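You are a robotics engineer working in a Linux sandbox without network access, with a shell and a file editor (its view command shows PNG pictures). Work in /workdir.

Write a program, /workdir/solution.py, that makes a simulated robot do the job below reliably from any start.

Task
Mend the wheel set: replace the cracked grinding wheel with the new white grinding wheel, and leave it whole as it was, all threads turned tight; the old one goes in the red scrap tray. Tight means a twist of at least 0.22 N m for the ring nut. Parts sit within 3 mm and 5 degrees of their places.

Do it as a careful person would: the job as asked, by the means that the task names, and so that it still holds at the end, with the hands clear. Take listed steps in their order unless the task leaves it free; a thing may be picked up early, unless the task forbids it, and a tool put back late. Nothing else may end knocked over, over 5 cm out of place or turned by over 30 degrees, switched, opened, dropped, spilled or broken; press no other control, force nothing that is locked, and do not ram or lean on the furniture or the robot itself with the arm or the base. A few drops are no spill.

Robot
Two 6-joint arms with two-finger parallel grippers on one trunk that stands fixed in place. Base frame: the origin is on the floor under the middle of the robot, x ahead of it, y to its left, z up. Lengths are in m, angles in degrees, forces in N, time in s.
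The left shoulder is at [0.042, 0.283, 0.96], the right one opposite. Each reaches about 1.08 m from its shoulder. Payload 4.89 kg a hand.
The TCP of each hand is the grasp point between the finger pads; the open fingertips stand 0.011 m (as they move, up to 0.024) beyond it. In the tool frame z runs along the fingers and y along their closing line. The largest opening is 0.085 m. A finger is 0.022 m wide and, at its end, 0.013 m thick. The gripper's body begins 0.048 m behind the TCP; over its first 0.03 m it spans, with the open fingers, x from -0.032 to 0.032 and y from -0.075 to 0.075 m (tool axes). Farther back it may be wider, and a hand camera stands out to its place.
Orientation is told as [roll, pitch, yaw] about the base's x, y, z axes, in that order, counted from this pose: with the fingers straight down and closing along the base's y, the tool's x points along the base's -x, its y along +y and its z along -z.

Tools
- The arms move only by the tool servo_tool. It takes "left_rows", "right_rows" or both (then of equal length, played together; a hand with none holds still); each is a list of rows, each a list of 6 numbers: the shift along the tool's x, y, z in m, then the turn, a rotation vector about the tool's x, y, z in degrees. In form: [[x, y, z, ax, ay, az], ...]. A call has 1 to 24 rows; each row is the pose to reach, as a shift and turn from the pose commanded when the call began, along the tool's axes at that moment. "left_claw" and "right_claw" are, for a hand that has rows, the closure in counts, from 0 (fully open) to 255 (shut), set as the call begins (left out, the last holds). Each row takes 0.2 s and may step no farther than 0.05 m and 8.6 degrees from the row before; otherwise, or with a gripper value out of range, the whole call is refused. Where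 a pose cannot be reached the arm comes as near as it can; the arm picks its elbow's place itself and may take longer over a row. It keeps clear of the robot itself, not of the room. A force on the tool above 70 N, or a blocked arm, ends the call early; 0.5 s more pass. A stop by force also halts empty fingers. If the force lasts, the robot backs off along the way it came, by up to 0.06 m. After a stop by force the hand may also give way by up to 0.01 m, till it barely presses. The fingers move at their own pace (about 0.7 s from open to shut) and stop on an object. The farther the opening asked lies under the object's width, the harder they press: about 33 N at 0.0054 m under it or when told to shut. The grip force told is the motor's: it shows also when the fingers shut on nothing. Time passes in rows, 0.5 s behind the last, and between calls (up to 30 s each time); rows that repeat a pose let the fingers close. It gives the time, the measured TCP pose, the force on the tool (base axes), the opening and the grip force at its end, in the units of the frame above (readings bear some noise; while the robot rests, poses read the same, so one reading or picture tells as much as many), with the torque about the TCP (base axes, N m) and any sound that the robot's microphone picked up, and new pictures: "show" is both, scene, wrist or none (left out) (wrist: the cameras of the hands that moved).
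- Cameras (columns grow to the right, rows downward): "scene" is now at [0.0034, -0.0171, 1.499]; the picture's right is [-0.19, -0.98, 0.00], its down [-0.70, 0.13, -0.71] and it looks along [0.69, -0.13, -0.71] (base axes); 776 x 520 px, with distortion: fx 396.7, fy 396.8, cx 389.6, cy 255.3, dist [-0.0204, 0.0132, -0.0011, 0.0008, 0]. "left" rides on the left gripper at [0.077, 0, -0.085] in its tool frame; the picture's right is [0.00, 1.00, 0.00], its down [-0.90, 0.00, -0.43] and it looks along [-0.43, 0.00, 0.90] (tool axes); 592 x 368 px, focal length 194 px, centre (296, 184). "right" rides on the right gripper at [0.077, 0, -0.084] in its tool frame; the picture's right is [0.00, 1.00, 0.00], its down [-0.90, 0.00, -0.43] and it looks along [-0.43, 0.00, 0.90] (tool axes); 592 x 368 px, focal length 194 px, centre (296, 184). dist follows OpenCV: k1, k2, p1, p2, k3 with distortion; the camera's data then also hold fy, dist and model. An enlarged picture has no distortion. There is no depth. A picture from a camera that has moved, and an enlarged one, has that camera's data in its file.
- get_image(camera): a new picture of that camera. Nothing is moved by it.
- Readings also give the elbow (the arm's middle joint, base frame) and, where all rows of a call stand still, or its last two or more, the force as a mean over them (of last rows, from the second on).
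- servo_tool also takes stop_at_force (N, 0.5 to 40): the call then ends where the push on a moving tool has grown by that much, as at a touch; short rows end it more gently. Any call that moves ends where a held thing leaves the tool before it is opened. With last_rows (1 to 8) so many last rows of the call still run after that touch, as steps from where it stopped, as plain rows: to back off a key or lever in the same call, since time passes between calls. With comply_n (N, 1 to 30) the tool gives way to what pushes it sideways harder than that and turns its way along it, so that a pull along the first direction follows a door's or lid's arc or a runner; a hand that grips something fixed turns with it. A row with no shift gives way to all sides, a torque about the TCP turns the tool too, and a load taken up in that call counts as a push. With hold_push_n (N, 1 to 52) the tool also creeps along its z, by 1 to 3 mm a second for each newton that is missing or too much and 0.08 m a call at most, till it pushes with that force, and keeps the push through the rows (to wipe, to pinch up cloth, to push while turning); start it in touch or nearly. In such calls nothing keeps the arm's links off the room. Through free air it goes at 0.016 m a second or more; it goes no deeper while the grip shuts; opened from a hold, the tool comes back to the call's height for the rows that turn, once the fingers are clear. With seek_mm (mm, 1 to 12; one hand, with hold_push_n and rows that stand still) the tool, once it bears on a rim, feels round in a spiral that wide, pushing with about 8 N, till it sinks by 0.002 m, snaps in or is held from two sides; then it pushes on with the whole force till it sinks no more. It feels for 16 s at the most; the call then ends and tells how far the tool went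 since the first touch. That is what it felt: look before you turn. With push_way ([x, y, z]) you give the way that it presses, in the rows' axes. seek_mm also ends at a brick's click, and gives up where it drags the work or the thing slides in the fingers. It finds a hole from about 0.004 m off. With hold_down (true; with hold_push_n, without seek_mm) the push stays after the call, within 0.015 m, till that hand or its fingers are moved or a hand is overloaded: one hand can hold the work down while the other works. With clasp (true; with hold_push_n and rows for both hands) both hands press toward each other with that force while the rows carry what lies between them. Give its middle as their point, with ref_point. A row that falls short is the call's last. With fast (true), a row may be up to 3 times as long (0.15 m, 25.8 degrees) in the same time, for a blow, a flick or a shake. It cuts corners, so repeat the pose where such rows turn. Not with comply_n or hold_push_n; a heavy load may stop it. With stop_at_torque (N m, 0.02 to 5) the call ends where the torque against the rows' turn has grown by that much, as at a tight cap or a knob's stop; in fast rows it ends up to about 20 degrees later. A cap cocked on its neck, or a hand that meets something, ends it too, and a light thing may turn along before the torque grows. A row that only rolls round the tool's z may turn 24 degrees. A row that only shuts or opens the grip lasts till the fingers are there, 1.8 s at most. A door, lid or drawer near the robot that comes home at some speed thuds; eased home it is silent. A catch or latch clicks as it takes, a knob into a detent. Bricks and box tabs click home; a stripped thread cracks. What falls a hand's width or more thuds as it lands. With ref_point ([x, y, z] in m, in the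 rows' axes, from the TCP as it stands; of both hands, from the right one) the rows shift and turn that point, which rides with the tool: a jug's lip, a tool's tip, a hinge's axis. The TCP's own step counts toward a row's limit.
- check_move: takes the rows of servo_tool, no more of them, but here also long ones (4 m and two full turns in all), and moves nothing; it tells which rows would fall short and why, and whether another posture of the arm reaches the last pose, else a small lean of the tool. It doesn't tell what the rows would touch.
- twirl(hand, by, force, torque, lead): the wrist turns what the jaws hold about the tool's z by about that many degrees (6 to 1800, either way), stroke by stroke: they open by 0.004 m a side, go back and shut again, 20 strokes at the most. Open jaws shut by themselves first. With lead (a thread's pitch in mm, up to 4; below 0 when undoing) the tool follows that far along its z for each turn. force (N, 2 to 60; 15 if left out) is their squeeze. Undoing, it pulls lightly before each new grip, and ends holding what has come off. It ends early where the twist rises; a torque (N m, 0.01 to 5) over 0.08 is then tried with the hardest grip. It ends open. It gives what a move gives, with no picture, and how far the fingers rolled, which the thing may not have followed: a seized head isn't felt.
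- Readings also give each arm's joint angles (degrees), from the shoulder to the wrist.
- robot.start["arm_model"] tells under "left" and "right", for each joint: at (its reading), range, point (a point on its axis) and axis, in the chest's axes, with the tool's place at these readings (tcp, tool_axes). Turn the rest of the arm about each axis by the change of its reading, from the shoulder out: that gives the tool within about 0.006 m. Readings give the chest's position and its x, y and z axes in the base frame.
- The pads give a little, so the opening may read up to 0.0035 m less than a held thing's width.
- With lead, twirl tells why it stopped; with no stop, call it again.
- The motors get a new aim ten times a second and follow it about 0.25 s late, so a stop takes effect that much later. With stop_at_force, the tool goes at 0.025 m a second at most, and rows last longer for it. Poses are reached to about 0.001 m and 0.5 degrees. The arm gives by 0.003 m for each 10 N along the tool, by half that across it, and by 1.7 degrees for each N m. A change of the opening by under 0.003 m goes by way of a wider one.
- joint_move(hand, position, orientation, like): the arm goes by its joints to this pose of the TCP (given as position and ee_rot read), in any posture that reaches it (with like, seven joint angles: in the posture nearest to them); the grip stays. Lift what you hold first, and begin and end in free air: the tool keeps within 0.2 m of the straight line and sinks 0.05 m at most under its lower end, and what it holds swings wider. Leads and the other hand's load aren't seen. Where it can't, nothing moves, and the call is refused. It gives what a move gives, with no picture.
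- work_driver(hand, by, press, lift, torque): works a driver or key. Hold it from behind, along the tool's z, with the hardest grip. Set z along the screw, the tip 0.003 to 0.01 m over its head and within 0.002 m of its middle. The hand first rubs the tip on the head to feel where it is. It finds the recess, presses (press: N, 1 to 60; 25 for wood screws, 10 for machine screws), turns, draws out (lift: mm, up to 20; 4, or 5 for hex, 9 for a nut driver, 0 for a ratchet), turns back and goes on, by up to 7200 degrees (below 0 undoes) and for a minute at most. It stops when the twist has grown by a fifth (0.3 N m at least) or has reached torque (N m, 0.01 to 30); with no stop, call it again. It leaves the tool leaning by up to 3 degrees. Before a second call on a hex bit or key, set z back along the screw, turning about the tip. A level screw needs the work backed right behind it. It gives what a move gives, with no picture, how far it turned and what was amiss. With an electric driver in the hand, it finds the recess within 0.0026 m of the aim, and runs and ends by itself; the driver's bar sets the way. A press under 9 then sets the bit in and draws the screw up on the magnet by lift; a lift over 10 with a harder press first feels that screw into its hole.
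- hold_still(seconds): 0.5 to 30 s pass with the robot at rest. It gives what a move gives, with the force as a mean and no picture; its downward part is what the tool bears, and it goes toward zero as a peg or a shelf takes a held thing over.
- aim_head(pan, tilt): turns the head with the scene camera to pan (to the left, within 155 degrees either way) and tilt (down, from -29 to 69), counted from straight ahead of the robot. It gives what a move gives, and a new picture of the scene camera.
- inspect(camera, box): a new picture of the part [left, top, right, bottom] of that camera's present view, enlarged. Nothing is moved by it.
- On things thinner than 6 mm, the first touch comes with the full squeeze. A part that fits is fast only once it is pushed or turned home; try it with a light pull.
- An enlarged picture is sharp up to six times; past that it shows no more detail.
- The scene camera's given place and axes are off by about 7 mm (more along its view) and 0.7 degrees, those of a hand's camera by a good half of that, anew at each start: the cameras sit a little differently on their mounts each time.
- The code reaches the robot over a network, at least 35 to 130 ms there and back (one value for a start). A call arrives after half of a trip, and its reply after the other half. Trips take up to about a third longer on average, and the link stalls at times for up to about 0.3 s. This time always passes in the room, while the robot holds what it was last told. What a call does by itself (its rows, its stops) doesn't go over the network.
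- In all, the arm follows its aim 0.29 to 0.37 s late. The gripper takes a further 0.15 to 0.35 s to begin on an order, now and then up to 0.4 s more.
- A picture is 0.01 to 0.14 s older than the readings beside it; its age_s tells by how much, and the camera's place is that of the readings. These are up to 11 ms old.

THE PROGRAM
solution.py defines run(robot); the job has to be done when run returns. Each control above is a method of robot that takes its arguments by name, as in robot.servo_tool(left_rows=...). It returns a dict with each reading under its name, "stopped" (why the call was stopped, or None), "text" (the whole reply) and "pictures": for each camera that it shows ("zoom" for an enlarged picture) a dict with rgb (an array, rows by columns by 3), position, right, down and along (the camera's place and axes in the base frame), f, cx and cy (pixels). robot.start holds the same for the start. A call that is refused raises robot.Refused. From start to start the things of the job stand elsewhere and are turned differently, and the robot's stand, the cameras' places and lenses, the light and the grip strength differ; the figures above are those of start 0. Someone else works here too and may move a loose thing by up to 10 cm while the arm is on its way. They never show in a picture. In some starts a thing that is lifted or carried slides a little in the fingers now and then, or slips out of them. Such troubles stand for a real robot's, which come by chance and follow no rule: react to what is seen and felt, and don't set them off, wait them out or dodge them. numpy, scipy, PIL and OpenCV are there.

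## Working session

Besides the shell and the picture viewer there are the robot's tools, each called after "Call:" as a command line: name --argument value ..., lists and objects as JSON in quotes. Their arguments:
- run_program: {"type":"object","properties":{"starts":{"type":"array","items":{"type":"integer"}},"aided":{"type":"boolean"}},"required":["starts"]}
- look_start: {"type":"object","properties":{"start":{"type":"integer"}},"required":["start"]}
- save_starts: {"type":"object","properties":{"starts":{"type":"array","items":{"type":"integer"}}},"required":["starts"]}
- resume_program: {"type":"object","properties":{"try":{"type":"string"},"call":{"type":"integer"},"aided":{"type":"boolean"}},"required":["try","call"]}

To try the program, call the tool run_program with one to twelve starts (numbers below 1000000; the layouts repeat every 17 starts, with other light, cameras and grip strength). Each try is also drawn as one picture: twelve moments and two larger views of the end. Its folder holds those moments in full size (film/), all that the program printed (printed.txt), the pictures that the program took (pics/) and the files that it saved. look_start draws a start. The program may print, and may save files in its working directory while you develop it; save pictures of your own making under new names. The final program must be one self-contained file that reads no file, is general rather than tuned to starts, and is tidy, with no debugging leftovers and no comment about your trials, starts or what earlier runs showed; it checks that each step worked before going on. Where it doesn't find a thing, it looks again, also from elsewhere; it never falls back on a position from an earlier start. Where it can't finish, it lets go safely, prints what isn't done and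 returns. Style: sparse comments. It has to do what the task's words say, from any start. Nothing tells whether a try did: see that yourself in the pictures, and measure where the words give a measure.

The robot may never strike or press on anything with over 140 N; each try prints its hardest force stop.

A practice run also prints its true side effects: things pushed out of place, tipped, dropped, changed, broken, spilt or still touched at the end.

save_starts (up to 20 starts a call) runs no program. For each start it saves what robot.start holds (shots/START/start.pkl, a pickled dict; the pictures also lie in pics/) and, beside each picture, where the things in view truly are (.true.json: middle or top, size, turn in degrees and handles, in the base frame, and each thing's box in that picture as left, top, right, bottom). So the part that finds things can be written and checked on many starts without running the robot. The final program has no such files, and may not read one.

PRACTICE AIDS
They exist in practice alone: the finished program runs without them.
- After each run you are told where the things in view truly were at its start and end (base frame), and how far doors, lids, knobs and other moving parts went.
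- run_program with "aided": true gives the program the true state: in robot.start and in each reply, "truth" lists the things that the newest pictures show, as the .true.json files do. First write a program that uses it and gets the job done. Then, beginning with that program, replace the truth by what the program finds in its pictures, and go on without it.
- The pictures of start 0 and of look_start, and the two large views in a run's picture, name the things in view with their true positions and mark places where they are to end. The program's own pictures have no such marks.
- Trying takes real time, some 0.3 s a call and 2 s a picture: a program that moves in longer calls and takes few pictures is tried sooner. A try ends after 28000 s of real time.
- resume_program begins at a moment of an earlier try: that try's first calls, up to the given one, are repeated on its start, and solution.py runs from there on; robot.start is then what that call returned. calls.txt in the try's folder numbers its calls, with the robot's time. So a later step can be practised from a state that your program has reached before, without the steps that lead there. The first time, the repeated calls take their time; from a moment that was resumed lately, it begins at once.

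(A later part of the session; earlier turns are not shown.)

```bash
cd /workdir && sed -n 1,420p dev/job.py
```

```text
SIDE = {'left': 1, 'right': -1}
REACH = 0.87
PITCH = 0.002
# Heights over the bench.
SHOULDER_TOP, SHAFT_TOP, POST_TOP, PEG_TOP, TRAY_FLOOR, STACK_TOP = 0.052, 0.1, 0.04, 0.048, 0.004, 0.106
SEATS = {OLD: 0.052, NEW: 0.052, FLANGE: 0.067, SPACER: 0.08, NUT: 0.091}
CLASP_OPENING, CLASP_LEAN = 0.06, 15
BORE_GRIP = 0.064
TRIES = 8


class Stuck(Exception):
    pass


def apart(one, other):
    return float(np.linalg.norm(one[:2] - other[:2]))


def stretch(hand, point):
    return apart(point, np.array([0.042, 0.283 * SIDE[hand]]))


def nearer_hand(*points):
    return min(HANDS, key=lambda hand: max(stretch(hand, point) for point in points))


def hand_points(opening):
    """Points on the fingers, the gripper's body and the camera, in tool axes."""
    tip, inner = tip_reach(opening), opening / 2
    half = [(x, inner + y, tip - back) for x in (-0.011, 0.011) for y in (0, 0.013) for back in (0, 0.015, 0.03)]
    half += [(x, y, z) for x in (-0.018, 0.018) for y, z in ((inner + 0.026, tip - 0.043), (0.066, -0.04))]
    half += [(x, y, z) for x in (-0.034, 0.034) for y in (0.012, 0.04, 0.072) for z in (-0.05, -0.08)]
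    half += [(x, 0.02, -0.068) for x in (0.06, 0.095)]
    return np.array([(x, y * side, z) for x, y, z in half for side in (-1, 1)])


def disc_points(disc, pose):
    radii = np.arange(disc.radius, BORE, -0.02)
    faces = [heading(angle) * radius + UP * disc.thickness * side / 2
             for angle in range(0, 360, 15) for radius in radii for side in (-1, 1)]
    return np.array(faces) @ turn(pose[3:]).T + pose[:3]


def clearance(points, posts):
    """How far the points keep from upright cylinders given as x, y, radius, bottom, top."""
    beside = np.linalg.norm(points[:, None, :2] - posts[:, :2], axis=2) - posts[:, 2]
    heights = points[:, 2:]
    return float(np.maximum(beside, np.maximum(heights - posts[:, 4], posts[:, 3] - heights)).min())


def clasp_poses(middle, radius):
    """Both hands lean out, with their four fingertips on a circle."""
    poses = {}
    for hand, side in SIDE.items():
        axes = down(90 * side) @ turn([0, CLASP_LEAN, 0])
        edge = middle + [0, side * np.sqrt(radius ** 2 - CLASP_OPENING ** 2 / 4), 0]
        poses[hand] = edge - axes @ [0.011, 0, tip_reach(CLASP_OPENING)], axes
    return poses


class Bench:
    """What is known of the bench and the things on it, and how to look for them."""

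    def __init__(self, robot):
        self.arms = Arms(robot)
        self.mounts = {camera: np.zeros(6) for camera in ('scene', *HANDS)}
        self.poses = {}
        self.hub = self.stand = self.top = self.hand = self.spots = self.room = None
        self.away = set(HANDS)

    def level(self, place, disc, bottom=0.0):
        return pose_of(at(place, self.top + bottom + disc.thickness / 2))

    def seat(self, disc):
        return self.level(self.hub, disc, SEATS[disc])

    def posts(self, without=None):
        """Everything on the bench as upright cylinders."""
        fixed = [(self.hub, 0.07, 0.012), (self.hub, 0.027, SHOULDER_TOP), (self.hub, 0.015, SHAFT_TOP),
                 (self.stand, 0.058, 0.012), (self.stand, 0.025, POST_TOP), (self.stand, 0.013, PEG_TOP)]
        posts = [(*place[:2], radius, self.top, self.top + height) for place, radius, height in fixed]
        for thing, pose in self.poses.items():
            if thing is TRAY:
                wall = TRAY.wall() @ turn(pose[3:]).T + pose[:3]
                posts += [(x, y, 0.006, self.top, z) for x, y, z in wall]
            elif thing is not without:
                heights = disc_points(thing, pose)[:, 2]
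                posts.append((*pose[:2], thing.radius, heights.min(), heights.max()))
        return np.array(posts)

    def free_spot(self, disc):
        """The nearest place to the hub with room for the disc and the fingers."""
        posts, hub_gap = self.posts(disc), np.linalg.norm(self.spots - self.hub, axis=1)

        def gap(offset):
            return (np.linalg.norm((self.spots + offset)[:, None] - posts[:, :2], axis=2) - posts[:, 2]).min(1)

        if disc.label:
            fingers = np.min([gap(np.array([x, y])) for x in (-0.04, 0.04) for y in (-0.09, 0.09)], axis=0)
            lack = np.maximum.reduce([0.082 - gap(0), 0.025 - fingers, 0.08 - self.room])
        else:
            wheel_way = np.abs(self.spots[:, 1] - self.hub[1])
            lack = np.maximum.reduce([0.06 - gap(0), 0.07 - self.room, 0.155 - wheel_way])
        return self.spots[np.argmin(hub_gap + 20 * np.maximum(lack, 0))]

    def rest(self, *hands):
        """Takes hands up and aside, out of the head camera's view of the bench."""
        hands = [hand for hand in hands if hand in self.away]
        if hands:
            self.rise(*hands)
            middle = 0.0 if self.hub is None else self.hub[1]
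            self.arms.move({hand: (np.array([0.52, middle + 0.42 * SIDE[hand], 1.03]), down()) for hand in hands}, rest=1)
            self.away -= set(hands)

    def rise(self, *hands):
        height = 0.0 if self.top is None else self.top + STACK_TOP + 0.045
        low = {hand: (at(self.arms.aim[hand][0], height), self.arms.aim[hand][1])
               for hand in hands if self.arms.aim[hand][0][2] < height - 0.002}
        if low:
            self.arms.move(low, step=0.025)

    def travel(self, goals, opening=None):
        """Brings empty hands to poses by way of a height that clears the work."""
        self.rest(*(hand for hand in HANDS if hand not in goals))
        self.rise(*goals)
        self.away |= set(goals)
        claws = {hand: opening and counts(opening) for hand in goals}
        height = self.top + STACK_TOP + 0.045
        high = {hand: (at(position, max(position[2], height)), axes) for hand, (position, axes) in goals.items()}
        if any(position[2] < height for position, _ in goals.values()):
            self.arms.move(high, claws, rest=1)
            return self.arms.settle(goals, step=0.02)
        return self.arms.move(high, claws, rest=2)

    def look(self, camera):
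        return View(self.arms.call('get_image', camera=camera)['pictures'][camera], self.mounts[camera])

    def look_down(self, place, height=0.1):
        """A picture from straight above a place."""
        hand = self.hand if stretch(self.hand, place) < REACH else nearer_hand(place)
        position = place[:3] + [0, 0.077 * SIDE[hand], 0]
        position[2] = max(place[2] + height, self.top + STACK_TOP + 0.045)
        self.travel({hand: (position, down(90 * SIDE[hand]))}, 0.085)
        return hand, self.look(hand)

    def overview(self):
        self.rest(*HANDS)
        view = self.look('scene')
        corners = view.project(np.array([at(self.hub + [x, y], self.top) for x in (-0.25, 0.2) for y in (-0.48, 0.48)]))
        box = np.clip([corners.min(0), corners.max(0)], 0, view.light.shape[::-1]).astype(int)
        reply = self.arms.call('inspect', camera='scene', box=box.ravel().tolist())
        return View(reply['pictures']['zoom'], self.mounts['scene'])

    def bounds(self, thing, place=None, span=0.16):
        low, high = self.hub + [-0.26, -0.55], self.hub + [0.16, 0.55]
        if place is not None:
            low, high = np.maximum(low, place[:2] - span), np.minimum(high, place[:2] + span)
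        floor = self.top + thing.thickness / 2
        return at(low, floor - 0.002), at(high, floor + (0.002 if thing is TRAY else STACK_TOP + 0.01))

    def places_to_look(self, disc):
        if disc in self.poses:
            yield self.poses[disc]
        pose, score = search(disc, self.overview(), *self.bounds(disc), lean=90)
        if score > 0.3:
            yield pose
        for offset in ((0, 0), (-0.12, 0.2), (-0.12, -0.2), (0.04, 0.14), (0.04, -0.14), (-0.05, 0.4), (-0.05, -0.4)):
            yield at(self.hub + offset, self.top + 0.08)

    def find(self, disc):
        """Finds a disc however it lies: from above, and then from aslant as well."""
        for place in self.places_to_look(disc):
            for _ in range(2):
                hand, above = self.look_down(place)
                pose, score = search(disc, above, *self.bounds(disc, place, 0.2), lean=90)
                if score < 0.3 or apart(pose, place) < 0.03:
                    break
                place = pose
            if score < 0.3:
                continue
            position, axes = self.arms.aim[hand]
            self.travel({hand: (at(pose[:2] - [0.01, -0.01 * SIDE[hand]], position[2]), down())})
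            views = [above, self.look(hand)]
            spread = np.array([0.002, 0.002, 0.002, 8, 8, 0])
            pose, score = climb(disc, views, np.tile(pose, (60, 1)), spread, pose - 6 * spread, pose + 6 * spread)
            pose = refine(disc, views, pose)
            if score > 0.3 and support(disc, views, pose) > 0.5:
                lies_flat = tilt_of(pose) < 12 and abs(pose[2] - self.level(pose, disc)[2]) < 0.003
                if lies_flat:
                    pose = fit_edges(disc, views, lambda xy: self.level(pose[:2] + xy, disc), [0.01] * 2)
                self.poses[disc] = pose
                return pose
        self.poses.pop(disc, None)
        raise Stuck(f'the {disc.name} is not to be found')

    def find_tray(self):
        pose, score = search(TRAY, self.overview(), *self.bounds(TRAY))
        for offset in ((-0.05, 0.25), (-0.05, -0.25)):
            if score < 0.5:
                pose, score = search(TRAY, self.look_down(at(self.hub + offset, self.top), 0.25)[1], *self.bounds(TRAY))
        if score < 0.5:
            raise Stuck('the scrap tray is not to be found')
        self.poses[TRAY] = pose
        return pose

    def sight_wheel(self):
        """The cracked wheel's rough place, from the head camera."""
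        self.rest(*HANDS)
        for pan in (None, 0, 25, -25):
            if pan is not None:
                self.arms.call('aim_head', pan=pan, tilt=45)
            view = self.look('scene')
            pose, score = search(OLD, view, np.array([0.45, -0.5, 0.65]), np.array([1.05, 0.5, 0.9]))
            if score > 0.38:
                return refine(OLD, [view], pose, lean=0.01)
        raise Stuck('the wheel set is not to be found')

    def calibrate(self, hand, wheel):
        """Views of the cracked wheel from three sides give both its place and the hand camera's."""
        views, seen = [], []
        back = np.array([-0.055, 0.025 * SIDE[hand]])
        for yaw, height in ((0, 0.17), (-90 * SIDE[hand], 0.105), (0, 0.105), (90 * SIDE[hand], 0.105)):
            self.top = wheel[2] - SEATS[OLD] - OLD.thickness / 2
            self.travel({hand: (at(wheel[:2] + back, wheel[2] + height), down(yaw))}, 0.085)
            view = self.look(hand)
            pose, score = search(OLD, view, wheel[:3] - 0.08, wheel[:3] + 0.08)
            if score > 0.35:
                wheel = refine(OLD, [view], pose, lean=0.01)
                views.append(view)
                seen.append(wheel[:3])
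        if len(views) < 3:
            raise Stuck(f'the {hand} camera does not see the cracked wheel')
        system = np.vstack([np.c_[np.eye(3), -view.axes] for view in views] + [np.c_[np.zeros((3, 3)), np.eye(3) * 0.05]])
        first = np.linalg.lstsq(system, np.r_[np.ravel(seen), 0, 0, 0], rcond=None)[0]

        def unpack(values):
            self.mounts[hand][:] = np.r_[first[3:] + values[3:6], values[6:]]
            return pose_of(first[:3] + np.r_[values[:2], 0])

        wheel = fit_edges(OLD, views, unpack, [0.004] * 6 + [0.4] * 3)
        return wheel, views[-1].axes.T @ UP

    def feel(self, top, yaw=0, force=3.0):
        """Lowers the fingertips on both sides of the shaft, and gives the height at which they meet something."""
        arms, hand, opening = self.arms, self.hand, 0.038
        tip = tip_reach(opening)
        self.travel({hand: (at(self.hub, max(top + 0.016, self.top + SHAFT_TOP + 0.012) + tip), down(yaw))}, opening)
        arms.go(hand, at(self.hub, top - 0.012 + tip), step=0.003, stop_at_force=force)
        height = arms.pose(hand)[0][2] - tip
        self.rise(hand)
        return height

    def survey(self):
        wheel = self.sight_wheel()
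        self.hub = wheel[:2]
        self.hand = nearer_hand(wheel)
        seen = {}
        for hand in sorted(HANDS, key=lambda hand: hand == self.hand):
            seen[hand] = self.calibrate(hand, wheel)
            wheel = seen[hand][0]
        self.hub = wheel[:2]
        self.top = wheel[2] - SEATS[OLD] - OLD.thickness / 2
        felt = self.feel(self.top + STACK_TOP) - STACK_TOP
        if abs(felt - self.top) > 0.0115:
            raise Stuck('the ring nut is not where the pictures put it')
        self.top = felt
        self.poses = {disc: self.seat(disc) for disc in (OLD, FLANGE, SPACER, NUT)}
        for hand, (wheel, upward) in seen.items():
            self.mounts[hand][:3] += upward * (self.poses[OLD][2] - wheel[2])

        view = self.overview()
        near = self.poses[OLD]
        sighted = refine(OLD, [view], search(OLD, view, near[:3] - 0.04, near[:3] + 0.04)[0], lean=0.01)
        ray = sighted[:3] - view.position
        self.mounts['scene'][:3] = view.axes.T @ (near[:3] - view.position - ray * (near[2] - view.position[2]) / ray[2])
        grid = np.stack(np.meshgrid(np.arange(-0.3, 0.15, 0.005), np.arange(-0.5, 0.5, 0.005)), 2) + self.hub
        bare = sample(view.blue - view.red, view.project(np.dstack([grid, np.full(grid.shape[:2], self.top)]))) > 0.25
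        room = cv2.distanceTransform(np.pad(bare, 1).astype(np.uint8), cv2.DIST_L2, 5)[1:-1, 1:-1] * 0.005
        self.spots, self.room = grid[room > 0.03], room[room > 0.03]
        pose, score = search(NEW, view, *self.bounds(NEW))
        if score > 0.4:
            self.poses[NEW] = pose
        self.find_tray()
        self.stand = self.find(NEW)[:2]


class Job(Bench):

    def holds(self, hand, width):
        return abs(self.arms.opening(hand) - width) < 0.005 and self.arms.last[hand + '_grasp_force'] > 10

    def grip_width(self, disc):
        return BORE_GRIP if disc.label else 2 * disc.radius

    def plan_grip(self, disc, hand):
        """Rings are gripped across, wheels from bore to rim. Picks the turn of the hand that has most room."""
        pose, posts, width = self.poses[disc], self.posts(disc), self.grip_width(disc)
        axis = axis_of(pose)
        tilted = turn(pose[3:] * min(1, 40 / max(tilt_of(pose), 1))) if tilt_of(pose) > 6 else np.eye(3)
        points = hand_points(width + (0.011 if disc.label else 0.022))
        on_stand = apart(pose, self.stand) < 0.01
        deep = disc.thickness / 2 - (0.0015 + (PEG_TOP - POST_TOP) * on_stand)
        options = []
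        for yaw in range(-120, 121, 15):
            for way in (-1, 1) if disc.label else (0, -1, 1):
                lean = 0 if disc.label else 35 * way
                axes = tilted @ down(yaw) @ turn([0, lean, 0])
                if abs(axes[:, 1] @ axis) > 0.15:
                    continue
                tips = pose[:3] - (axis if lean else -axes[:, 2]) * deep + axes[:, 0] * 0.011 * np.sign(lean)
                tips = tips + axes[:, 1] * way * (disc.radius - width / 2) * bool(disc.label)
                position = tips - axes[:, 2] * tip_reach(width)
                lowest = (hand_points(width) @ axes.T + position)[:, 2].min()
                lift = max(0.0, self.top + 0.001 - lowest)
                position = position + axes[:, 2] * lift / axes[2, 2]
                way_in = np.vstack([points @ axes.T + position - axes[:, 2] * back for back in (0.004, 0.02, 0.04, 0.06)])
                room = clearance(way_in, posts[posts[:, 4] > lowest + lift - 0.001])
                strain = max(0.0, stretch(hand, position - axes[:, 2] * 0.25) - REACH + 0.02)
                options.append((min(room, 0.01) - strain - lift - abs(lean) * 2e-4 - abs(yaw) * 1e-5, position, axes))
        return max(options, key=lambda option: option[0])[1:]

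    def pick(self, disc, hand):
        """Grips a disc that was just found. False if it is no longer there."""
        arms, pose, width = self.arms, self.poses[disc], self.grip_width(disc)
        position, axes = self.plan_grip(disc, hand)
        opening = width + (0.011 if disc.label else 0.022)
        before = position - axes[:, 2] * 0.028
        self.travel({hand: (position - axes[:, 2] * 0.06, axes)}, opening)
        arms.settle({hand: (before, axes)}, step=0.015)
        view = self.look(hand)
        now = fit_edges(disc, [view], lambda xy: pose + np.r_[xy, 0, 0, 0, 0], [0.01] * 2)
        if apart(now, pose) < 0.004 and support(disc, [view], now) > 0.4:
            if not arms.go(hand, position, step=0.004, rest=1, stop_at_force=6):
                arms.claw(hand, 255)
                if self.holds(hand, width):
                    return True
                arms.claw(hand, counts(opening))
        arms.go(hand, position - axes[:, 2] * 0.06, step=0.015)
        return False

    def carry(self, disc, hands, goal, yaw=None):
        """Carries a held disc, low over whatever is on the way, until it is level above the goal."""
        arms, pose, posts = self.arms, self.poses[disc], self.posts(disc)
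        spin = 0 if yaw is None else yaw - yaw_of(arms.aim[hands[0]][1])
        rows = int(np.ceil(max(1, apart(pose, goal) / 0.012, (abs(spin) + tilt_of(pose)) / 6)))
        steps, needs = [], []
        for share in np.linspace(0, 1, rows + 1):
            swing = turn(UP * spin * share) @ turn(-pose[3:] * share)
            middle = pose[:3] + (goal[:3] - pose[:3]) * share
            step = {hand: (middle + swing @ (arms.aim[hand][0] - pose[:3]), swing @ arms.aim[hand][1]) for hand in hands}
            points = np.vstack([(disc_points(disc, pose) - pose[:3]) @ swing.T + middle] +
                               [hand_points(arms.opening(hand)) @ axes.T + place for hand, (place, axes) in step.items()])
            near = np.linalg.norm(points[:, None, :2] - posts[:, :2], axis=2) < posts[:, 2] + 0.012
            floors = np.where(near, posts[:, 4], self.top).max(1)
            needs.append(middle[2] + (floors - points[:, 2]).max() + 0.009)
            steps.append((step, middle))
        order = np.arange(rows + 1)
        heights = (np.array(needs) - 0.018 * np.abs(order[:, None] - order)).max(1)
        heights[0], heights[-1] = max(heights[0], pose[2]), max(heights[-1], goal[2] + 0.009)
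        path = [{hand: (place + UP * (height - middle[2]), axes) for hand, (place, axes) in step.items()}
                for (step, middle), height in zip(steps, heights)]
        lifted = not arms.move(path[0], step=0.006, rest=1) and self.still_holds(disc, hands)
        if lifted and not arms.play({hand: [step[hand] for step in path[1:] + path[-1:] * 2] for hand in hands}):
            self.poses[disc] = pose_of(at(goal, heights[-1]))
            return self.still_holds(disc, hands)
        self.poses[disc] = pose_of(np.mean([arms.pose(hand)[0] for hand in hands], axis=0) - UP * 0.04)
        return False

    def still_holds(self, disc, hands):
        if len(hands) == 1:
            return self.holds(hands[0], self.grip_width(disc))
        return all(self.arms.force(hand)[1] * SIDE[hand] > 8 for hand in hands)

    def let_go(self, disc, hands):
        arms = self.arms
        if len(hands) == 1:
            hand = hands[0]
            arms.claw(hand, counts(self.grip_width(disc) + (0.011 if disc.label else 0.016)))
            position, axes = arms.aim[hand]
            arms.go(hand, position - axes[:, 2] * 0.03, step=0.01)
        else:
            wide = {hand: (arms.pose(hand)[0] + [0, 0.012 * SIDE[hand], 0], arms.aim[hand][1]) for hand in hands}
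            if arms.move(wide, step=0.003):
                arms.move(wide, step=0.003)
        self.rise(*hands)

    def shift(self, hands, by, **options):
        return self.arms.move({hand: (self.arms.aim[hand][0] + by, self.arms.aim[hand][1]) for hand in hands}, **options)

    def put_down(self, disc, hands, goal, yaw=None):
        """Carries a held disc to a level place and lets go of it there. False if it was lost on the way."""
        done = self.carry(disc, hands, goal, yaw)
        if done:
            self.shift(hands, UP * (goal[2] - self.poses[disc][2] - 0.002), step=0.002, rest=1, stop_at_force=4)
            self.poses[disc] = goal
        self.let_go(disc, hands)
        return done

    def lay_aside(self, disc, hand):
        return self.put_down(disc, [hand], self.level(self.free_spot(disc), disc), None if disc.label else 0)

    def on_bench(self, disc):
        return abs(self.poses[disc][2] - self.level(self.hub, disc)[2]) < 0.001 and tilt_of(self.poses[disc]) < 1

    def on_shaft(self, disc):
        pose = self.poses[disc]
        return apart(pose, self.hub) < 0.004 and pose[2] < self.top + SHAFT_TOP + disc.thickness / 2 - 0.002

    def grip_on_hub(self, ring, bottom, yaw=0):
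        arms, hand, width = self.arms, self.hand, 2 * ring.radius
        goal = at(self.hub, bottom + 0.0018 + tip_reach(width)), down(yaw)
        if apart(arms.aim[hand][0], self.hub) < 0.004 and arms.opening(hand) > width + 0.008:
            arms.roll(hand, yaw_of(arms.aim[hand][1]) - yaw)
            arms.settle({hand: goal}, within=0.0008, step=0.01)
        else:
            self.travel({hand: goal}, width + 0.018)
        arms.claw(hand, 255)
```

```bash
cd /workdir && sed -n 420,900p dev/job.py; cat dev/lib.py dev/data.py dev/tr.sh dev/show.py; ls; ls runs* tries* 2>/dev/null | head -40
```

```text
        arms.claw(hand, 255)
        self.poses[ring] = pose_of(at(self.hub, bottom + ring.thickness / 2))
        return self.holds(hand, width)

    def nut_bottom(self):
        return self.arms.pose(self.hand)[0][2] - tip_reach(2 * NUT.radius) - 0.0018

    def nut_is_free(self):
        """Tries the held nut with a light pull."""
        before = self.nut_bottom()
        self.shift([self.hand], UP * 0.003, rest=3)
        free = self.nut_bottom() - before > 0.0015
        self.shift([self.hand], UP * -0.003, rest=1)
        return free

    def unscrew(self):
        """Undoes the nut, and ends holding it."""
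        arms, hand, bottom = self.arms, self.hand, self.top + SEATS[NUT]
        for stroke in range(12):
            if not self.grip_on_hub(NUT, bottom, -120):
                break
            rise = PITCH * 240 / 360
            arms.roll(hand, -240, -rise, rest=2)
            bottom = min(bottom + rise, self.top + SHAFT_TOP - 0.001)
            if stroke >= 4 and self.nut_is_free():
                self.poses[NUT] = pose_of(at(self.hub, bottom + NUT.thickness / 2))
                return
            arms.claw(hand, counts(0.064))
        raise Stuck('the ring nut does not come off')

    def take_off(self, ring):
        if ring is NUT:
            self.unscrew()
        elif not self.grip_on_hub(ring, self.top + SEATS[ring]):
            raise Stuck(f'the {ring.name} is not on the hub')
        hand, held = self.hand, True
        for _ in range(TRIES):
            if held and self.lay_aside(ring, hand):
                return
            pose = self.find(ring)
            if self.on_bench(ring) and apart(pose, self.free_spot(ring)) < 0.03:
                return
            if self.on_shaft(ring):
                hand = self.hand
                held = self.grip_on_hub(ring, self.feel(pose[2] + ring.thickness / 2) - ring.thickness)
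            else:
                hand = self.hand if stretch(self.hand, pose) < REACH else nearer_hand(pose)
                held = self.pick(ring, hand)
        raise Stuck(f'the {ring.name} could not be laid aside')

    def clasp(self, wheel):
        """Takes a level wheel between both hands. False if it is no longer there."""
        arms, pose = self.arms, self.poses[wheel]
        self.travel(clasp_poses(pose[:3] + UP * 0.03, wheel.radius + 0.008), CLASP_OPENING)
        view = self.look(self.hand)
        now = fit_edges(wheel, [view], lambda xy: pose + np.r_[xy, 0, 0, 0, 0], [0.01] * 2)
        if apart(now, pose) < 0.004 and support(wheel, [view], now) > 0.5:
            beside = clasp_poses(pose[:3], wheel.radius + 0.008)
            if not arms.settle(beside, step=0.005, stop_at_force=8):
                arms.move(clasp_poses(pose[:3], wheel.radius - 0.01), step=0.003, rest=3)
                if self.still_holds(wheel, HANDS):
                    return True
                self.let_go(wheel, HANDS)
        self.rise(*HANDS)
        return False

    def align(self, wheel, place, within):
        """Looks at the clasped wheel and brings it level over a place."""
        for attempt in range(5):
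            view, guess = self.look(self.hand), self.poses[wheel]
            pose, score = search(wheel, view, guess[:3] - 0.02, guess[:3] + 0.02, lean=15)
            if score < 0.35 or not self.still_holds(wheel, HANDS):
                return False
            pose = self.poses[wheel] = refine(wheel, [view], pose)
            if apart(pose, place) < within and tilt_of(pose) < 1 or attempt == 4:
                return tilt_of(pose) < 3
            goal, swing = at(place, max(pose[2], guess[2])), turn(-pose[3:])
            aims = {hand: (goal + swing @ (position - pose[:3]), swing @ axes)
                    for hand, (position, axes) in self.arms.aim.items()}
            if self.arms.move(aims, step=0.004, rest=2):
                return False
            self.poses[wheel] = pose_of(goal)

    def in_tray(self, pose):
        tray = self.poses[TRAY]
        inside = np.abs(turn(-tray[3:]) @ (pose[:3] - tray[:3]))[:2] < TRAY.half - OLD.radius + 0.003
        return inside.all() and tilt_of(pose) < 5 and pose[2] < self.top + TRAY_FLOOR + OLD.thickness

    def scrap_wheel(self):
        for attempt in range(TRIES):
            if attempt:
                self.find_tray()
                self.find(OLD)
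            pose, tray = self.poses[OLD], self.poses[TRAY]
            if self.in_tray(pose):
                return
            if self.on_shaft(OLD):
                if self.clasp(OLD):
                    self.put_down(OLD, HANDS, self.level(self.free_spot(OLD), OLD))
                continue
            hand = nearer_hand(pose, tray)
            if self.pick(OLD, hand):
                self.put_down(OLD, [hand], self.level(tray, OLD, TRAY_FLOOR), -90 * SIDE[hand] * 0 or None)
        raise Stuck('the cracked wheel is not in the tray')

    def press_home(self, disc):
        """Presses a part down the shaft. True if it ends at its proper height."""
        top = self.seat(disc)[2] + disc.thickness / 2
        for yaw, force in ((0, 8), (90, 15), (0, 25), (90, 25)):
            off = self.feel(top, yaw * SIDE[self.hand], force) - top
            if off < 0.0013:
                break
        if abs(off) < 0.0025:
            self.poses[disc] = self.seat(disc)
        return abs(off) < 0.0025

    def mount_wheel(self):
        for _ in range(TRIES):
            pose = self.find(NEW)
            if self.on_shaft(NEW):
                if self.press_home(NEW):
                    return
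            elif self.on_bench(NEW) and apart(pose, self.free_spot(NEW)) < 0.02:
                if self.clasp(NEW):
                    seat = self.seat(NEW)
                    over = self.carry(NEW, HANDS, seat) and self.align(NEW, self.hub, 0.0008)
                    if over:
                        self.shift(HANDS, UP * (seat[2] - self.poses[NEW][2]), step=0.003, rest=1, stop_at_force=12)
                        self.poses[NEW] = seat
                    self.let_go(NEW, HANDS)
            else:
                hand = nearer_hand(pose, self.free_spot(NEW))
                if self.pick(NEW, hand):
                    self.lay_aside(NEW, hand)
        raise Stuck('the white wheel is not on the hub')

    def thread_on(self, ring):
        """Brings a held ring over the shaft and lowers it. False if it was lost or has slid too far."""
        arms, hand = self.arms, self.hand
        seat = self.seat(ring) + np.r_[UP * 0.007 * (ring is NUT), 0, 0, 0]
        if not self.carry(ring, [hand], seat, 0):
            self.let_go(ring, [hand])
            return False
        view, (position, axes) = self.look(hand), arms.pose(hand)
        held = position + axes[:, 2] * (tip_reach(2 * ring.radius) + 0.0015 - ring.thickness / 2)
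        guess = pose_of(held, -axes[:, 2])
        spread = np.array([0.002, 0, 0.002, 0, 4, 0])
        guess, _ = climb(ring, [view], np.tile(guess, (60, 1)), spread, guess - 6 * spread, guess + 6 * spread)
        pose = fit_edges(ring, [view], lambda v: guess + [v[0], 0, v[1], 0, v[2], 0], [0.005, 0.005, 5])
        self.poses[ring] = pose
        if tilt_of(pose) > 10 or apart(pose, held) > 0.007:
            self.lay_aside(ring, hand)
            return False
        height = max(pose[2], self.top + SHAFT_TOP + 0.006 + ring.thickness / 2)
        arms.settle({hand: (position + at(self.hub, height) - pose[:3], down())}, step=0.004)
        self.shift([hand], UP * (seat[2] - height - 0.002), step=0.003, rest=1, stop_at_force=4 if ring is NUT else 10)
        self.poses[ring] = seat
        if ring is NUT:
            arms.claw(hand, counts(0.066))
        else:
            self.let_go(ring, [hand])
        return True

    def mount_ring(self, ring):
        fasten = self.screw_on if ring is NUT else self.press_home
        for _ in range(TRIES):
            pose = self.find(ring)
            hand = self.hand if stretch(self.hand, pose) < REACH else nearer_hand(pose)
            if self.on_shaft(ring):
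                if fasten(ring):
                    return
                if self.grip_on_hub(ring, self.feel(pose[2] + ring.thickness / 2) - ring.thickness):
                    self.lay_aside(ring, self.hand)
            elif self.pick(ring, hand):
                straight = tilt_of(pose) < 6 and self.arms.aim[hand][1][2, 2] < -0.99
                if not straight or hand != self.hand:
                    self.lay_aside(ring, hand)
                elif self.thread_on(ring) and fasten(ring):
                    return
        raise Stuck(f'the {ring.name} is not in its place')

    def twist(self):
        readings = [self.arms.call('hold_still', seconds=0.5)[self.hand + '_wrist_torque'][2] for _ in range(4)]
        return float(np.mean(readings))

    def screw_on(self, nut):
        """Runs the nut down from the tip of the shaft and tightens it. True if it is tight and at its height."""
        arms, hand = self.arms, self.hand
        home, bottom, caught = self.top + SEATS[nut], self.top + SHAFT_TOP - 0.002, False
        for stroke in range(11):
            if not self.grip_on_hub(nut, bottom, 120):
                break
            if not caught:
                self.shift([hand], UP * -0.001)
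            snug = arms.roll(hand, 240, PITCH * 240 / 360, step_turn=12, rest=2, stop_at_torque=0.15)
            caught = caught or snug or not self.nut_is_free()
            if caught:
                bottom = home if snug else max(home, bottom - PITCH * 240 / 360)
            arms.claw(hand, counts(0.064))
            if snug and self.tighten():
                return True
            if not caught and stroke == 2:
                break
        self.let_go(nut, [hand])
        return False

    def tighten(self):
        arms, hand, home = self.arms, self.hand, self.top + SEATS[NUT]
        twist = 0.0
        if self.grip_on_hub(NUT, home, 60):
            idle = self.twist()
            for _ in range(30):
                arms.roll(hand, 3.0, rest=2)
                if arms.last[hand + '_wrist_torque'][2] - idle > 0.24:
                    twist, before = self.twist(), twist
                    if twist > 0.34 or 0.27 < twist < before + 0.01:
                        break
        self.let_go(NUT, [hand])
        top = self.top + STACK_TOP
        return twist > 0.27 and abs(self.feel(top) - top) < 0.0015

    def mend(self):
        steps = [('look the bench over', self.survey)]
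        steps += [(f'take off the {ring.name}', partial(self.take_off, ring)) for ring in (NUT, SPACER, FLANGE)]
        steps += [('scrap the cracked wheel', self.scrap_wheel), ('fit the white wheel', self.mount_wheel)]
        steps += [(f'fit the {ring.name}', partial(self.mount_ring, ring)) for ring in (FLANGE, SPACER, NUT)]
        for index, (_, step) in enumerate(steps):
            try:
                step()
            except (Stuck, self.arms.robot.Refused) as trouble:
                print(f'Stopped: {trouble}. Not done:', ', '.join(name for name, _ in steps[index:]) + '.')
                break
        else:
            print('The white wheel is on, the ring nut is tight and the cracked wheel is in the tray.')
        self.rest(*HANDS)


def run(robot):
    Job(robot).mend()
import pickle, json, time
exec(open('/workdir/dev/motion.py').read()); exec(open('/workdir/dev/vision.py').read())
np.set_printoptions(precision=4, suppress=True, linewidth=200)
NAMES = {'cracked grinding wheel': OLD, 'white grinding wheel': NEW, 'wheel flange': FLANGE, 'spacer ring': SPACER, 'ring nut': NUT, 'red scrap tray': TRAY}
def view_of(s, mount=None):
    p = dict(s['pic']); p['rgb'] = cv2.imdecode(p['jpg'], 1)[..., ::-1]
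    v = View(p, np.zeros(6) if mount is None else mount); v.rgb = p['rgb']; return v
def draw(v, items, scale=2, box=None, edges=False):
    im = cv2.resize(np.ascontiguousarray(v.rgb[..., ::-1]), None, fx=scale, fy=scale, interpolation=cv2.INTER_CUBIC)
    def dot(px, col):
        for x, y in px:
            if abs(x) < 5000 and abs(y) < 5000: cv2.circle(im, (int((x + .5) * scale), int((y + .5) * scale)), 0, col, -1)
    if edges: dot(v.edges()[0], (0, 255, 255))
    for th, pose in items:
        if pose is None: continue
        if th is TRAY: pts = th.wall()
        else: pts = np.vstack([np.array([heading(a) for a in range(0, 360, 4)]) * r + UP * h for r, h, _ in th.circles()])
        dot(v.project(pts @ turn(pose[3:]).T + pose[:3]), (255, 0, 255))
    if box is not None: im = im[int(box[1] * scale):int(box[3] * scale), int(box[0] * scale):int(box[2] * scale)]
    return im
def tile(ims, cols, out='/tmp/m.png'):
    h = max(i.shape[0] for i in ims); w = max(i.shape[1] for i in ims)
    W = np.zeros((h * ((len(ims) + cols - 1) // cols), w * cols, 3), np.uint8)
    for j, i in enumerate(ims): W[j // cols * h:j // cols * h + i.shape[0], j % cols * w:j % cols * w + i.shape[1]] = i
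    cv2.imwrite(out, W)
exec(open('/workdir/dev/lib.py').read())
import glob
OLDM={13:dict(left=[-1.28,-2.66,-1.12,-.12,.01,-.04],right=[-3.06,1.74,-7.51,.13,-.01,.44]),3:dict(left=[-2.38,1.37,-8.55,.08,.27,-.05],right=[.11,1.15,3.75,-.4,.13,-.12]),6:dict(left=[-3.02,6.06,4.99,-.03,.27,.11],right=[1.54,.41,4.18,.4,-.08,-.46])}
BIAS={13:[.46,.59,0],3:[-.77,.82,0],6:[-.36,-.33,0]}
def ring_shots(runs):
    for f in runs:
        S=pickle.load(open(f'/workdir/runs/{f}/shots.pkl','rb')); st=int(f.split('start')[1])
        for i,s in enumerate(S):
            if s['cam']=='scene': continue
            for n,th in NAMES.items():
                if 'mount' in s:
                    if not s['tag'].endswith(th.name) or n not in s['seen']: continue
                    m=s['mount']; bias=np.r_[s['hub']-S[0]['truth']['wheel hub']['centre'][:2],0]
                else:
                    if not s['tag'].endswith(n): continue
                    m=np.array(OLDM[st][s['cam']])*[1e-3,1e-3,1e-3,1,1,1]; bias=np.array(BIAS[st])/1e3
                c=np.array(s['truth'][n]['centre'])+bias
                if th is not TRAY and s['truth'][n]['tilt']%180==0 and abs(c[2]-0.72-th.thickness/2)<0.001: c[2]=0.72+th.thickness/2
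                yield f,i,s,th,view_of(s,m),c,s['truth'][n]['tilt']
#!/bin/bash
# tr.sh run from-regex n [verbose]
f=/workdir/runs/$1/trace.txt
if [ -z "$4" ]; then X="pic [0-9]|fit_edges|plan_grip|free_spot| c[0-9]+ t[0-9]+ .*w0\.[0-9]+ *$"; else X="plan_grip|free_spot"; fi
awk -v r="$2" '$0~r{p=1} p' $f | grep -v -E "$X" | sed 's/the force on the tool changed by as much.*/FORCE/; s/the held thing left.*/LEFT/; s/\.0,/,/g; s/\.0\]/]/g; s/^ *//' | cut -c1-190 | head -${3:-100}
exec(open('/workdir/dev/lib.py').read())
import sys
S=pickle.load(open(f'/workdir/runs/{sys.argv[1]}/shots.pkl','rb')); ims=[]
for i in sys.argv[3:]:
    im=cv2.imdecode(S[int(i)]['pic']['jpg'],1); im=cv2.resize(im,(592,int(im.shape[0]*592/im.shape[1])),interpolation=cv2.INTER_AREA)
    cv2.putText(im,i+' '+S[int(i)]['tag'].split('/')[-1],(4,14),0,0.5,(0,255,255),1); ims.append(im)
tile(ims,int(sys.argv[2]))
__pycache__
dev
pics
runs
shots
solution.py
start0
runs:
002_start4
003_start4
004_start4
005_start4
006_start4
007_start4
008_start4
009_start4
010_start4
011_start4
012_start4
013_start13
013_start3
013_start6
014_start3
014_start6
015_start13
015_start3
015_start4
016_start4
```

```bash
cd /workdir && cat dev/kin.py | head -50; ls runs/015_start3; cat runs/015_start3/printed.txt; dev/tr.sh 015_start3 survey 200
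```

```text
import pickle, numpy as np
from scipy.optimize import least_squares
from base import *
S=pickle.load(open('/workdir/shots/0/start.pkl','rb')); M=S['arm_model']
J=[0,1,3,4,5,6]
def fk(h,q,pts=False):
    m=M[h]; R=np.eye(3); t=np.zeros(3); P=[]
    for j,a in zip(J,q):
        ax=np.array(m['axis'][j]); ax/=np.linalg.norm(ax); p=np.array(m['point'][j])
        P.append(R@p+t+[0,0,.96])
        r=rv(ax*(a-m['at'][j])); t=t+R@(p-r@p); R=R@r
    T=(R@np.array(m['tcp'])+t+[0,0,.96], R@np.array(m['tool_axes']).T)
    return (T,P) if pts else T
def ik(h,p,R,q0=None):
    m=M[h]; q0=np.array([m['at'][j] for j in J]) if q0 is None else q0
    def f(q):
        a,b=fk(h,q); return np.r_[(a-p)*1000,rvec(b.T@R)*3]
    s=least_squares(f,q0); return s.x,np.linalg.norm(s.fun)
def clasp_pose(c,az,beta,w,r=0.075):
    u=np.array([np.cos(np.radians(az)),np.sin(np.radians(az)),0]); b=np.radians(beta)
    z=-u*np.sin(b)-Z*np.cos(b); x=-u*np.cos(b)+Z*np.sin(b); y=np.cross(z,x)
    edge=c+u*np.sqrt(r*r-w*w/4)
    return edge-z*tip(w)-x*0.011, np.c_[x,y,z]
if __name__=='__main__':
    for name,c,phi,bl,br in [('hub',(0.868,-0.12),0,15,15),('hub',(0.868,0.08),0,15,15),('hub',(0.718,-0.12),0,15,15),('stage',(0.56,0.08),0,15,15),
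       ('white',(0.868,-0.31),30,40,15),('white',(0.868,-0.31),30,35,35),('white',(0.868,-0.31),20,45,15),('white',(0.868,-0.36),30,45,15),('white',(0.768,-0.36),30,40,15),('white',(0.718,-0.16),30,40,15),('hub',(0.868,0.08),0,40,15)]:
        c=np.array([*c,0.77]); out=[]
        for h,az,be in (('left',90+phi,bl),('right',-90+phi,br)):
            p,R=clasp_pose(c,az,be,0.06); q0=np.array([25,50,60,110,90,115. if h=='left' else -65]);
            if h=='right': q0[5]=115
            q,e=ik(h,p,R,q0); out.append((np.round(q).astype(int).tolist(),round(e,1)))
        print(name,c[:2],phi,bl,br,out)
calls.txt
film
film.png
pics
printed.txt
shots.pkl
solution.py
trace.txt
The white wheel is on, the ring nut is tight and the cracked wheel is in the tray.
calls 402 pics 48 time 782.5
survey 
sight_wheel 
search cracked wheel ([0.8837, -0.0782, 0.7579] t0, 0.4734) err [15.7, -8.2, -21.1] tilt 0
=> sight_wheel [0.8705, -0.0767, 0.769] t0.0 
calibrate left [0.8705, -0.0767, 0.769] t0.0
search cracked wheel ([0.8706, -0.0688, 0.7699] t0, 0.5746) err [2.6, 1.2, -9.1] tilt 0
search cracked wheel ([0.8701, -0.0718, 0.7699] t0, 0.5203) err [2.1, -1.8, -9.1] tilt 0
search cracked wheel ([0.8709, -0.0687, 0.772] t0, 0.5539) err [2.9, 1.3, -7] tilt 0
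search cracked wheel ([0.8666, -0.067, 0.7723] t0, 0.6577) err [-1.4, 3, -6.7] tilt 0
=> calibrate ([0.868, -0.07, 0.7714] t0, [0.0017, 0.4305, -0.9026]) 
calibrate right [0.868, -0.07, 0.7714] t0.0
search cracked wheel ([0.863, -0.0701, 0.7793] t0, 0.5818) err [-5, -0.1, 0.3] tilt 0
search cracked wheel ([0.8672, -0.0736, 0.7809] t0, 0.5538) err [-0.8, -3.6, 1.9] tilt 0
search cracked wheel ([0.8634, -0.0695, 0.781] t0, 0.5182) err [-4.6, 0.5, 2] tilt 0
search cracked wheel ([0.8662, -0.0647, 0.7825] t0, 0.5957) err [-1.8, 5.3, 3.5] tilt 0
=> calibrate ([0.8672, -0.0691, 0.7808] t0, [-0.0008, 0.4281, -0.9037]) 
feel 0.8273
c25 t56 r [0.8669, -0.0693, 0.849] y-0 F[-0, 0, 0] Tz-0.02 w0.0380 in row 9 (right hand): FORCE
=> feel 0.8257 
search cracked wheel ([0.8634, -0.0773, 0.7749] t0, 0.6064) err [-4.6, -7.3, -4.1] tilt 0
search white wheel ([0.8707, -0.3099, 0.7631] t0, 0.8405) err [2.7, 0.1, -3.9] tilt 0
find_tray 
search scrap tray ([0.8648, 0.1886, 0.7367] t0, 0.8536) err [-3.2, -1.4, 1.7] tilt 0
=> find_tray [0.8648, 0.1886, 0.7367] t0.0 err [-3.2, -1.4, 1.7] tilt 0
find white wheel
search white wheel ([0.8665, -0.3089, 0.767] t2.4, 0.7652) err [-1.5, 1.1, 0] tilt 0
support white wheel 0.9444 
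=> find [0.8668, -0.3093, 0.7673] t0.1 err [-1.2, 0.7, 0.3] tilt 0 [0.8668, -0.3093, 0.7673] t0.1
hub [ 0.8672 -0.0691] top 0.7196944623025867 hand right err [-0.8, 0.9, 0.2] tilt 0 {'scene': [-8.2, -5.6, 6, 0, 0, 0], 'left': [-1.8, 0.8, -8.3, -0, 0.1, 0.3], 'right': [0.6, 0.8, 3.9, -0.5
take_off ring nut
TRUTH ring nut [0.868, -0.07, 0.822] 30.0 0
TRUTH ring nut [0.868, -0.07, 0.826] 30.0 0
nut_is_free 
=> nut_is_free False 
nut_is_free 
TRUTH ring nut [0.867, -0.069, 0.829] -90.0 1
TRUTH ring nut [0.867, -0.07, 0.826] -89.0 1
=> nut_is_free True 
put_down ring nut (right) [0.7622, -0.2241, 0.7272] t0.0 0
carry ring nut (right) [0.7622, -0.2241, 0.7272] t0.0 0
TRUTH ring nut [0.866, -0.07, 0.835] -89.0 1
TRUTH ring nut [0.76, -0.224, 0.736] 151.0 1
=> carry True 
TRUTH ring nut [0.759, -0.224, 0.728] 151.0 0
c89 t188 r [0.7601, -0.2244, 0.7439] y0 F[0, -0, 0] Tz0.02 w0.0504 in row 7 (right hand): FORCE
=> put_down True 
take_off spacer ring
put_down spacer ring (right) [0.6922, -0.2741, 0.7252] t0.0 0
carry spacer ring (right) [0.6922, -0.2741, 0.7252] t0.0 0
TRUTH spacer ring [0.868, -0.068, 0.835] -88.0 0
TRUTH spacer ring [0.693, -0.273, 0.733] -88.0 0
=> carry True 
TRUTH spacer ring [0.693, -0.273, 0.726] -88.0 0
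c101 t212 r [0.6924, -0.2729, 0.744] y0 F[0, -0, 0] Tz-0.02 w0.0442 in row 7 (right hand): FORCE
=> put_down True 
take_off flange
put_down flange (right) [0.7372, -0.3491, 0.7262] t0.0 0
carry flange (right) [0.7372, -0.3491, 0.7262] t0.0 0
TRUTH wheel flange [0.868, -0.069, 0.836] -88.0 1
TRUTH wheel flange [0.748, -0.328, 0.754] -88.0 0
TRUTH wheel flange [0.738, -0.35, 0.735] -88.0 0
=> carry True 
TRUTH wheel flange [0.737, -0.348, 0.727] -88.0 0
c114 t240 r [0.7374, -0.3477, 0.7429] y-0 F[-0, -0, 0] Tz0.02 w0.0540 in row 7 (right hand): FORCE
=> put_down True 
scrap_wheel 
clasp cracked wheel
support cracked wheel 0.8611 
=> clasp True 
put_down cracked wheel (left, right) [0.7172, -0.0441, 0.7272] t0.0
carry cracked wheel (left, right) [0.7172, -0.0441, 0.7272] t0.0 None
TRUTH cracked grinding wheel [0.87, -0.07, 0.816] -88.0 0
TRUTH cracked grinding wheel [0.717, -0.043, 0.746] -88.0 0
=> carry True 
TRUTH cracked grinding wheel [0.718, -0.044, 0.727] -88.0 0
c131 t275 l [0.7182, 0.0382, 0.7429] y90 F[-0, 1, 1] Tz0.02 w0.0610 r [0.7178, -0.1271, 0.743] y-90 F[0, -2, 1] Tz-0.02 w0.0598 in row 13 (left hand): FORCE
=> put_down True 
find_tray 
search scrap tray ([0.8646, 0.1885, 0.7367] t0, 0.8571) err [-3.4, -1.5, 1.7] tilt 0
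=> find_tray [0.8646, 0.1885, 0.7367] t0.0 err [-3.4, -1.5, 1.7] tilt 0
find cracked wheel
search cracked wheel ([0.7173, -0.0438, 0.7271] t1.7, 0.5246) err [-0.7, 0.2, 0.1] tilt 0
support cracked wheel 0.9444 
=> find [0.7172, -0.0437, 0.7272] t0.0 err [-0.8, 0.3, 0.2] tilt 0 [0.7172, -0.0437, 0.7272] t0.0
pick cracked wheel left
support cracked wheel 0.9028 
=> pick True 
put_down cracked wheel (left) [0.8646, 0.1885, 0.7312] t0.0 None
carry cracked wheel (left) [0.8646, 0.1885, 0.7312] t0.0 None
TRUTH cracked grinding wheel [0.718, -0.044, 0.748] -88.0 0
TRUTH cracked grinding wheel [0.864, 0.19, 0.738] -88.0 0
=> carry True 
TRUTH cracked grinding wheel [0.864, 0.19, 0.732] -88.0 0
c157 t328 l [0.8642, 0.146, 0.7439] y0 F[-0, 1, -4] Tz0.04 w0.0631 in row 7 (left hand): FORCE
=> put_down True 
find_tray 
search scrap tray ([0.8647, 0.1885, 0.7367] t0, 0.8536) err [-3.3, -1.5, 1.7] tilt 0
=> find_tray [0.8647, 0.1885, 0.7367] t0.0 err [-3.3, -1.5, 1.7] tilt 0
find cracked wheel
search cracked wheel ([0.8641, 0.1893, 0.7307] t2.1, 0.7017) err [0.1, 0.3, -0.3] tilt 0
support cracked wheel 0.9931 
=> find [0.8639, 0.1896, 0.731] t0.5 err [-0.1, 0.6, -0] tilt 0 [0.8639, 0.1896, 0.731] t0.5
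mount_wheel 
find white wheel
search white wheel ([0.8672, -0.3087, 0.7679] t1.3, 0.7349) err [-0.8, 1.3, 0.9] tilt 0
support white wheel 0.9306 
=> find [0.8669, -0.3092, 0.7672] t0.1 err [-1.1, 0.8, 0.2] tilt 0 [0.8669, -0.3092, 0.7672] t0.1
pick white wheel right
support white wheel 0.9306 
TRUTH white grinding wheel [0.867, -0.308, 0.768] -89.0 0
=> pick True 
put_down white wheel (right) [0.7172, -0.0441, 0.7272] t0.0 None
carry white wheel (right) [0.7172, -0.0441, 0.7272] t0.0 None
TRUTH white grinding wheel [0.867, -0.309, 0.776] -89.0 0
TRUTH white grinding wheel [0.728, -0.063, 0.747] -89.0 0
TRUTH white grinding wheel [0.717, -0.043, 0.747] -89.0 0
=> carry True 
TRUTH white grinding wheel [0.718, -0.043, 0.728] -89.0 0
c188 t388 r [0.7175, -0.0862, 0.7485] y-0 F[-1, 0, -5] Tz-0.01 w0.0632 in row 13 (right hand): FORCE
=> put_down True 
find white wheel
search white wheel ([0.7166, -0.0416, 0.7272] t1.9, 0.7931) err [-1.4, 1.4, 0.2] tilt 0
support white wheel 0.9583 
=> find [0.7166, -0.042, 0.7272] t0.0 err [-1.4, 1, 0.2] tilt 0 [0.7166, -0.042, 0.7272] t0.0
clasp white wheel
support white wheel 0.8611 
=> clasp True 
carry white wheel (left, right) [0.8672, -0.0691, 0.7792] t0.0
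TRUTH white grinding wheel [0.718, -0.042, 0.746] -90.0 0
TRUTH white grinding wheel [0.869, -0.069, 0.817] -90.0 2
=> carry True 
align white wheel [0.8672, -0.0691] 0.0008
search white wheel ([0.8685, -0.0703, 0.8169] t0.3, 0.6800) err [-0.5, -1.3, -0.1] tilt 2
TRUTH white grinding wheel [0.868, -0.07, 0.819] -90.0 1
search white wheel ([0.8676, -0.0705, 0.8177] t1.9, 0.7143) err [-0.4, -0.5, -1.3] tilt 1
=> align True err [-0.8, 0.3, -0.4] tilt 1 [0.8672, -0.0697, 0.8186] t0.6
TRUTH white grinding wheel [0.868, -0.07, 0.78] -90.0 1
c213 t436 l [0.8675, 0.0128, 0.7944] y90 F[0, 0, -1] Tz0.01 w0.0602 r [0.8666, -0.1539, 0.7922] y-91 F[0, -1, 0] Tz-0.01 w0.0604 in row 6 (right hand): LEFT
find white wheel
search white wheel ([0.8658, -0.0687, 0.7802] t2.3, 0.7496) err [-1.2, 1.3, 1.2] tilt 0
support white wheel 0.9375 
=> find [0.8663, -0.0695, 0.7792] t0.1 err [-0.7, 0.5, 0.2] tilt 0 [0.8663, -0.0695, 0.7792] t0.1
press_home white wheel
feel 0.7867 0 8
c226 t461 r [0.8656, -0.069, 0.8098] y-0 F[-0, -1, 2] Tz-0.03 w0.0382 in row 19 (right hand): FORCE
=> feel 0.7865 
=> press_home True 
mount_ring flange
find flange
search flange ([0.6098, -0.3068, 0.7672] t83.5, 0.3896) err [-127.2, 41.2, 41.2] tilt 0
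search flange ([0.737, -0.3464, 0.7248] t0.3, 0.6485) err [0, 1.6, -1.2] tilt 0
support flange 0.9653 
=> find [0.7369, -0.3467, 0.7262] t0.0 err [-0.1, 1.3, 0.2] tilt 0 [0.7369, -0.3467, 0.7262] t0.0
pick flange right
support flange 0.8056 
=> pick True 
thread_on flange
carry flange (right) [0.8672, -0.0691, 0.7932] t0.0 0
TRUTH wheel flange [0.737, -0.348, 0.736] -88.0 0
TRUTH wheel flange [0.856, -0.09, 0.837] -88.0 0
TRUTH wheel flange [0.867, -0.068, 0.837] -88.0 0
=> carry True 
TRUTH wheel flange [0.867, -0.07, 0.794] -88.0 0
=> thread_on True 
press_home flange
feel 0.7997 0 8
c261 t525 r [0.8669, -0.0687, 0.8224] y-0 F[0, 1, 1] Tz0.00 w0.0385 in row 15 (right hand): FORCE
=> feel 0.7991 
=> press_home True 
mount_ring spacer ring
find spacer ring
search spacer ring ([0.691, -0.2721, 0.7242] t5.9, 0.7211) err [-2, 0.9, -0.8] tilt 0
support spacer ring 0.7431 
=> find [0.692, -0.2725, 0.7252] t0.0 err [-1, 0.5, 0.2] tilt 0 [0.692, -0.2725, 0.7252] t0.0
pick spacer ring right
support spacer ring 0.8194 
=> pick True 
thread_on spacer ring
carry spacer ring (right) [0.8672, -0.0691, 0.8052] t0.0 0
TRUTH spacer ring [0.694, -0.273, 0.735] -88.0 0
TRUTH spacer ring [0.869, -0.07, 0.837] -88.0 0
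=> carry True 
TRUTH spacer ring [0.865, -0.071, 0.838] -88.0 0
TRUTH spacer ring [0.866, -0.069, 0.838] -88.0 0
TRUTH spacer ring [0.865, -0.069, 0.836] -88.0 0
TRUTH spacer ring [0.867, -0.07, 0.807] -88.0 5
TRUTH spacer ring [0.867, -0.07, 0.805] -88.0 0
=> thread_on True 
press_home spacer ring
feel 0.8107 0 8
c295 t585 r [0.8666, -0.0697, 0.8336] y-0 F[0, 0, 1] Tz0.04 w0.0380 in row 10 (right hand): FORCE
=> feel 0.8103 
=> press_home True 
mount_ring ring nut
find ring nut
search ring nut ([0.7585, -0.2252, 0.7252] t12, 0.8710) err [-0.5, -1.2, -1.8] tilt 0
support ring nut 1.0000 
=> find [0.7584, -0.2241, 0.7272] t0.0 err [-0.6, -0.1, 0.2] tilt 0 [0.7584, -0.2241, 0.7272] t0.0
pick ring nut right
support ring nut 1.0000 
```

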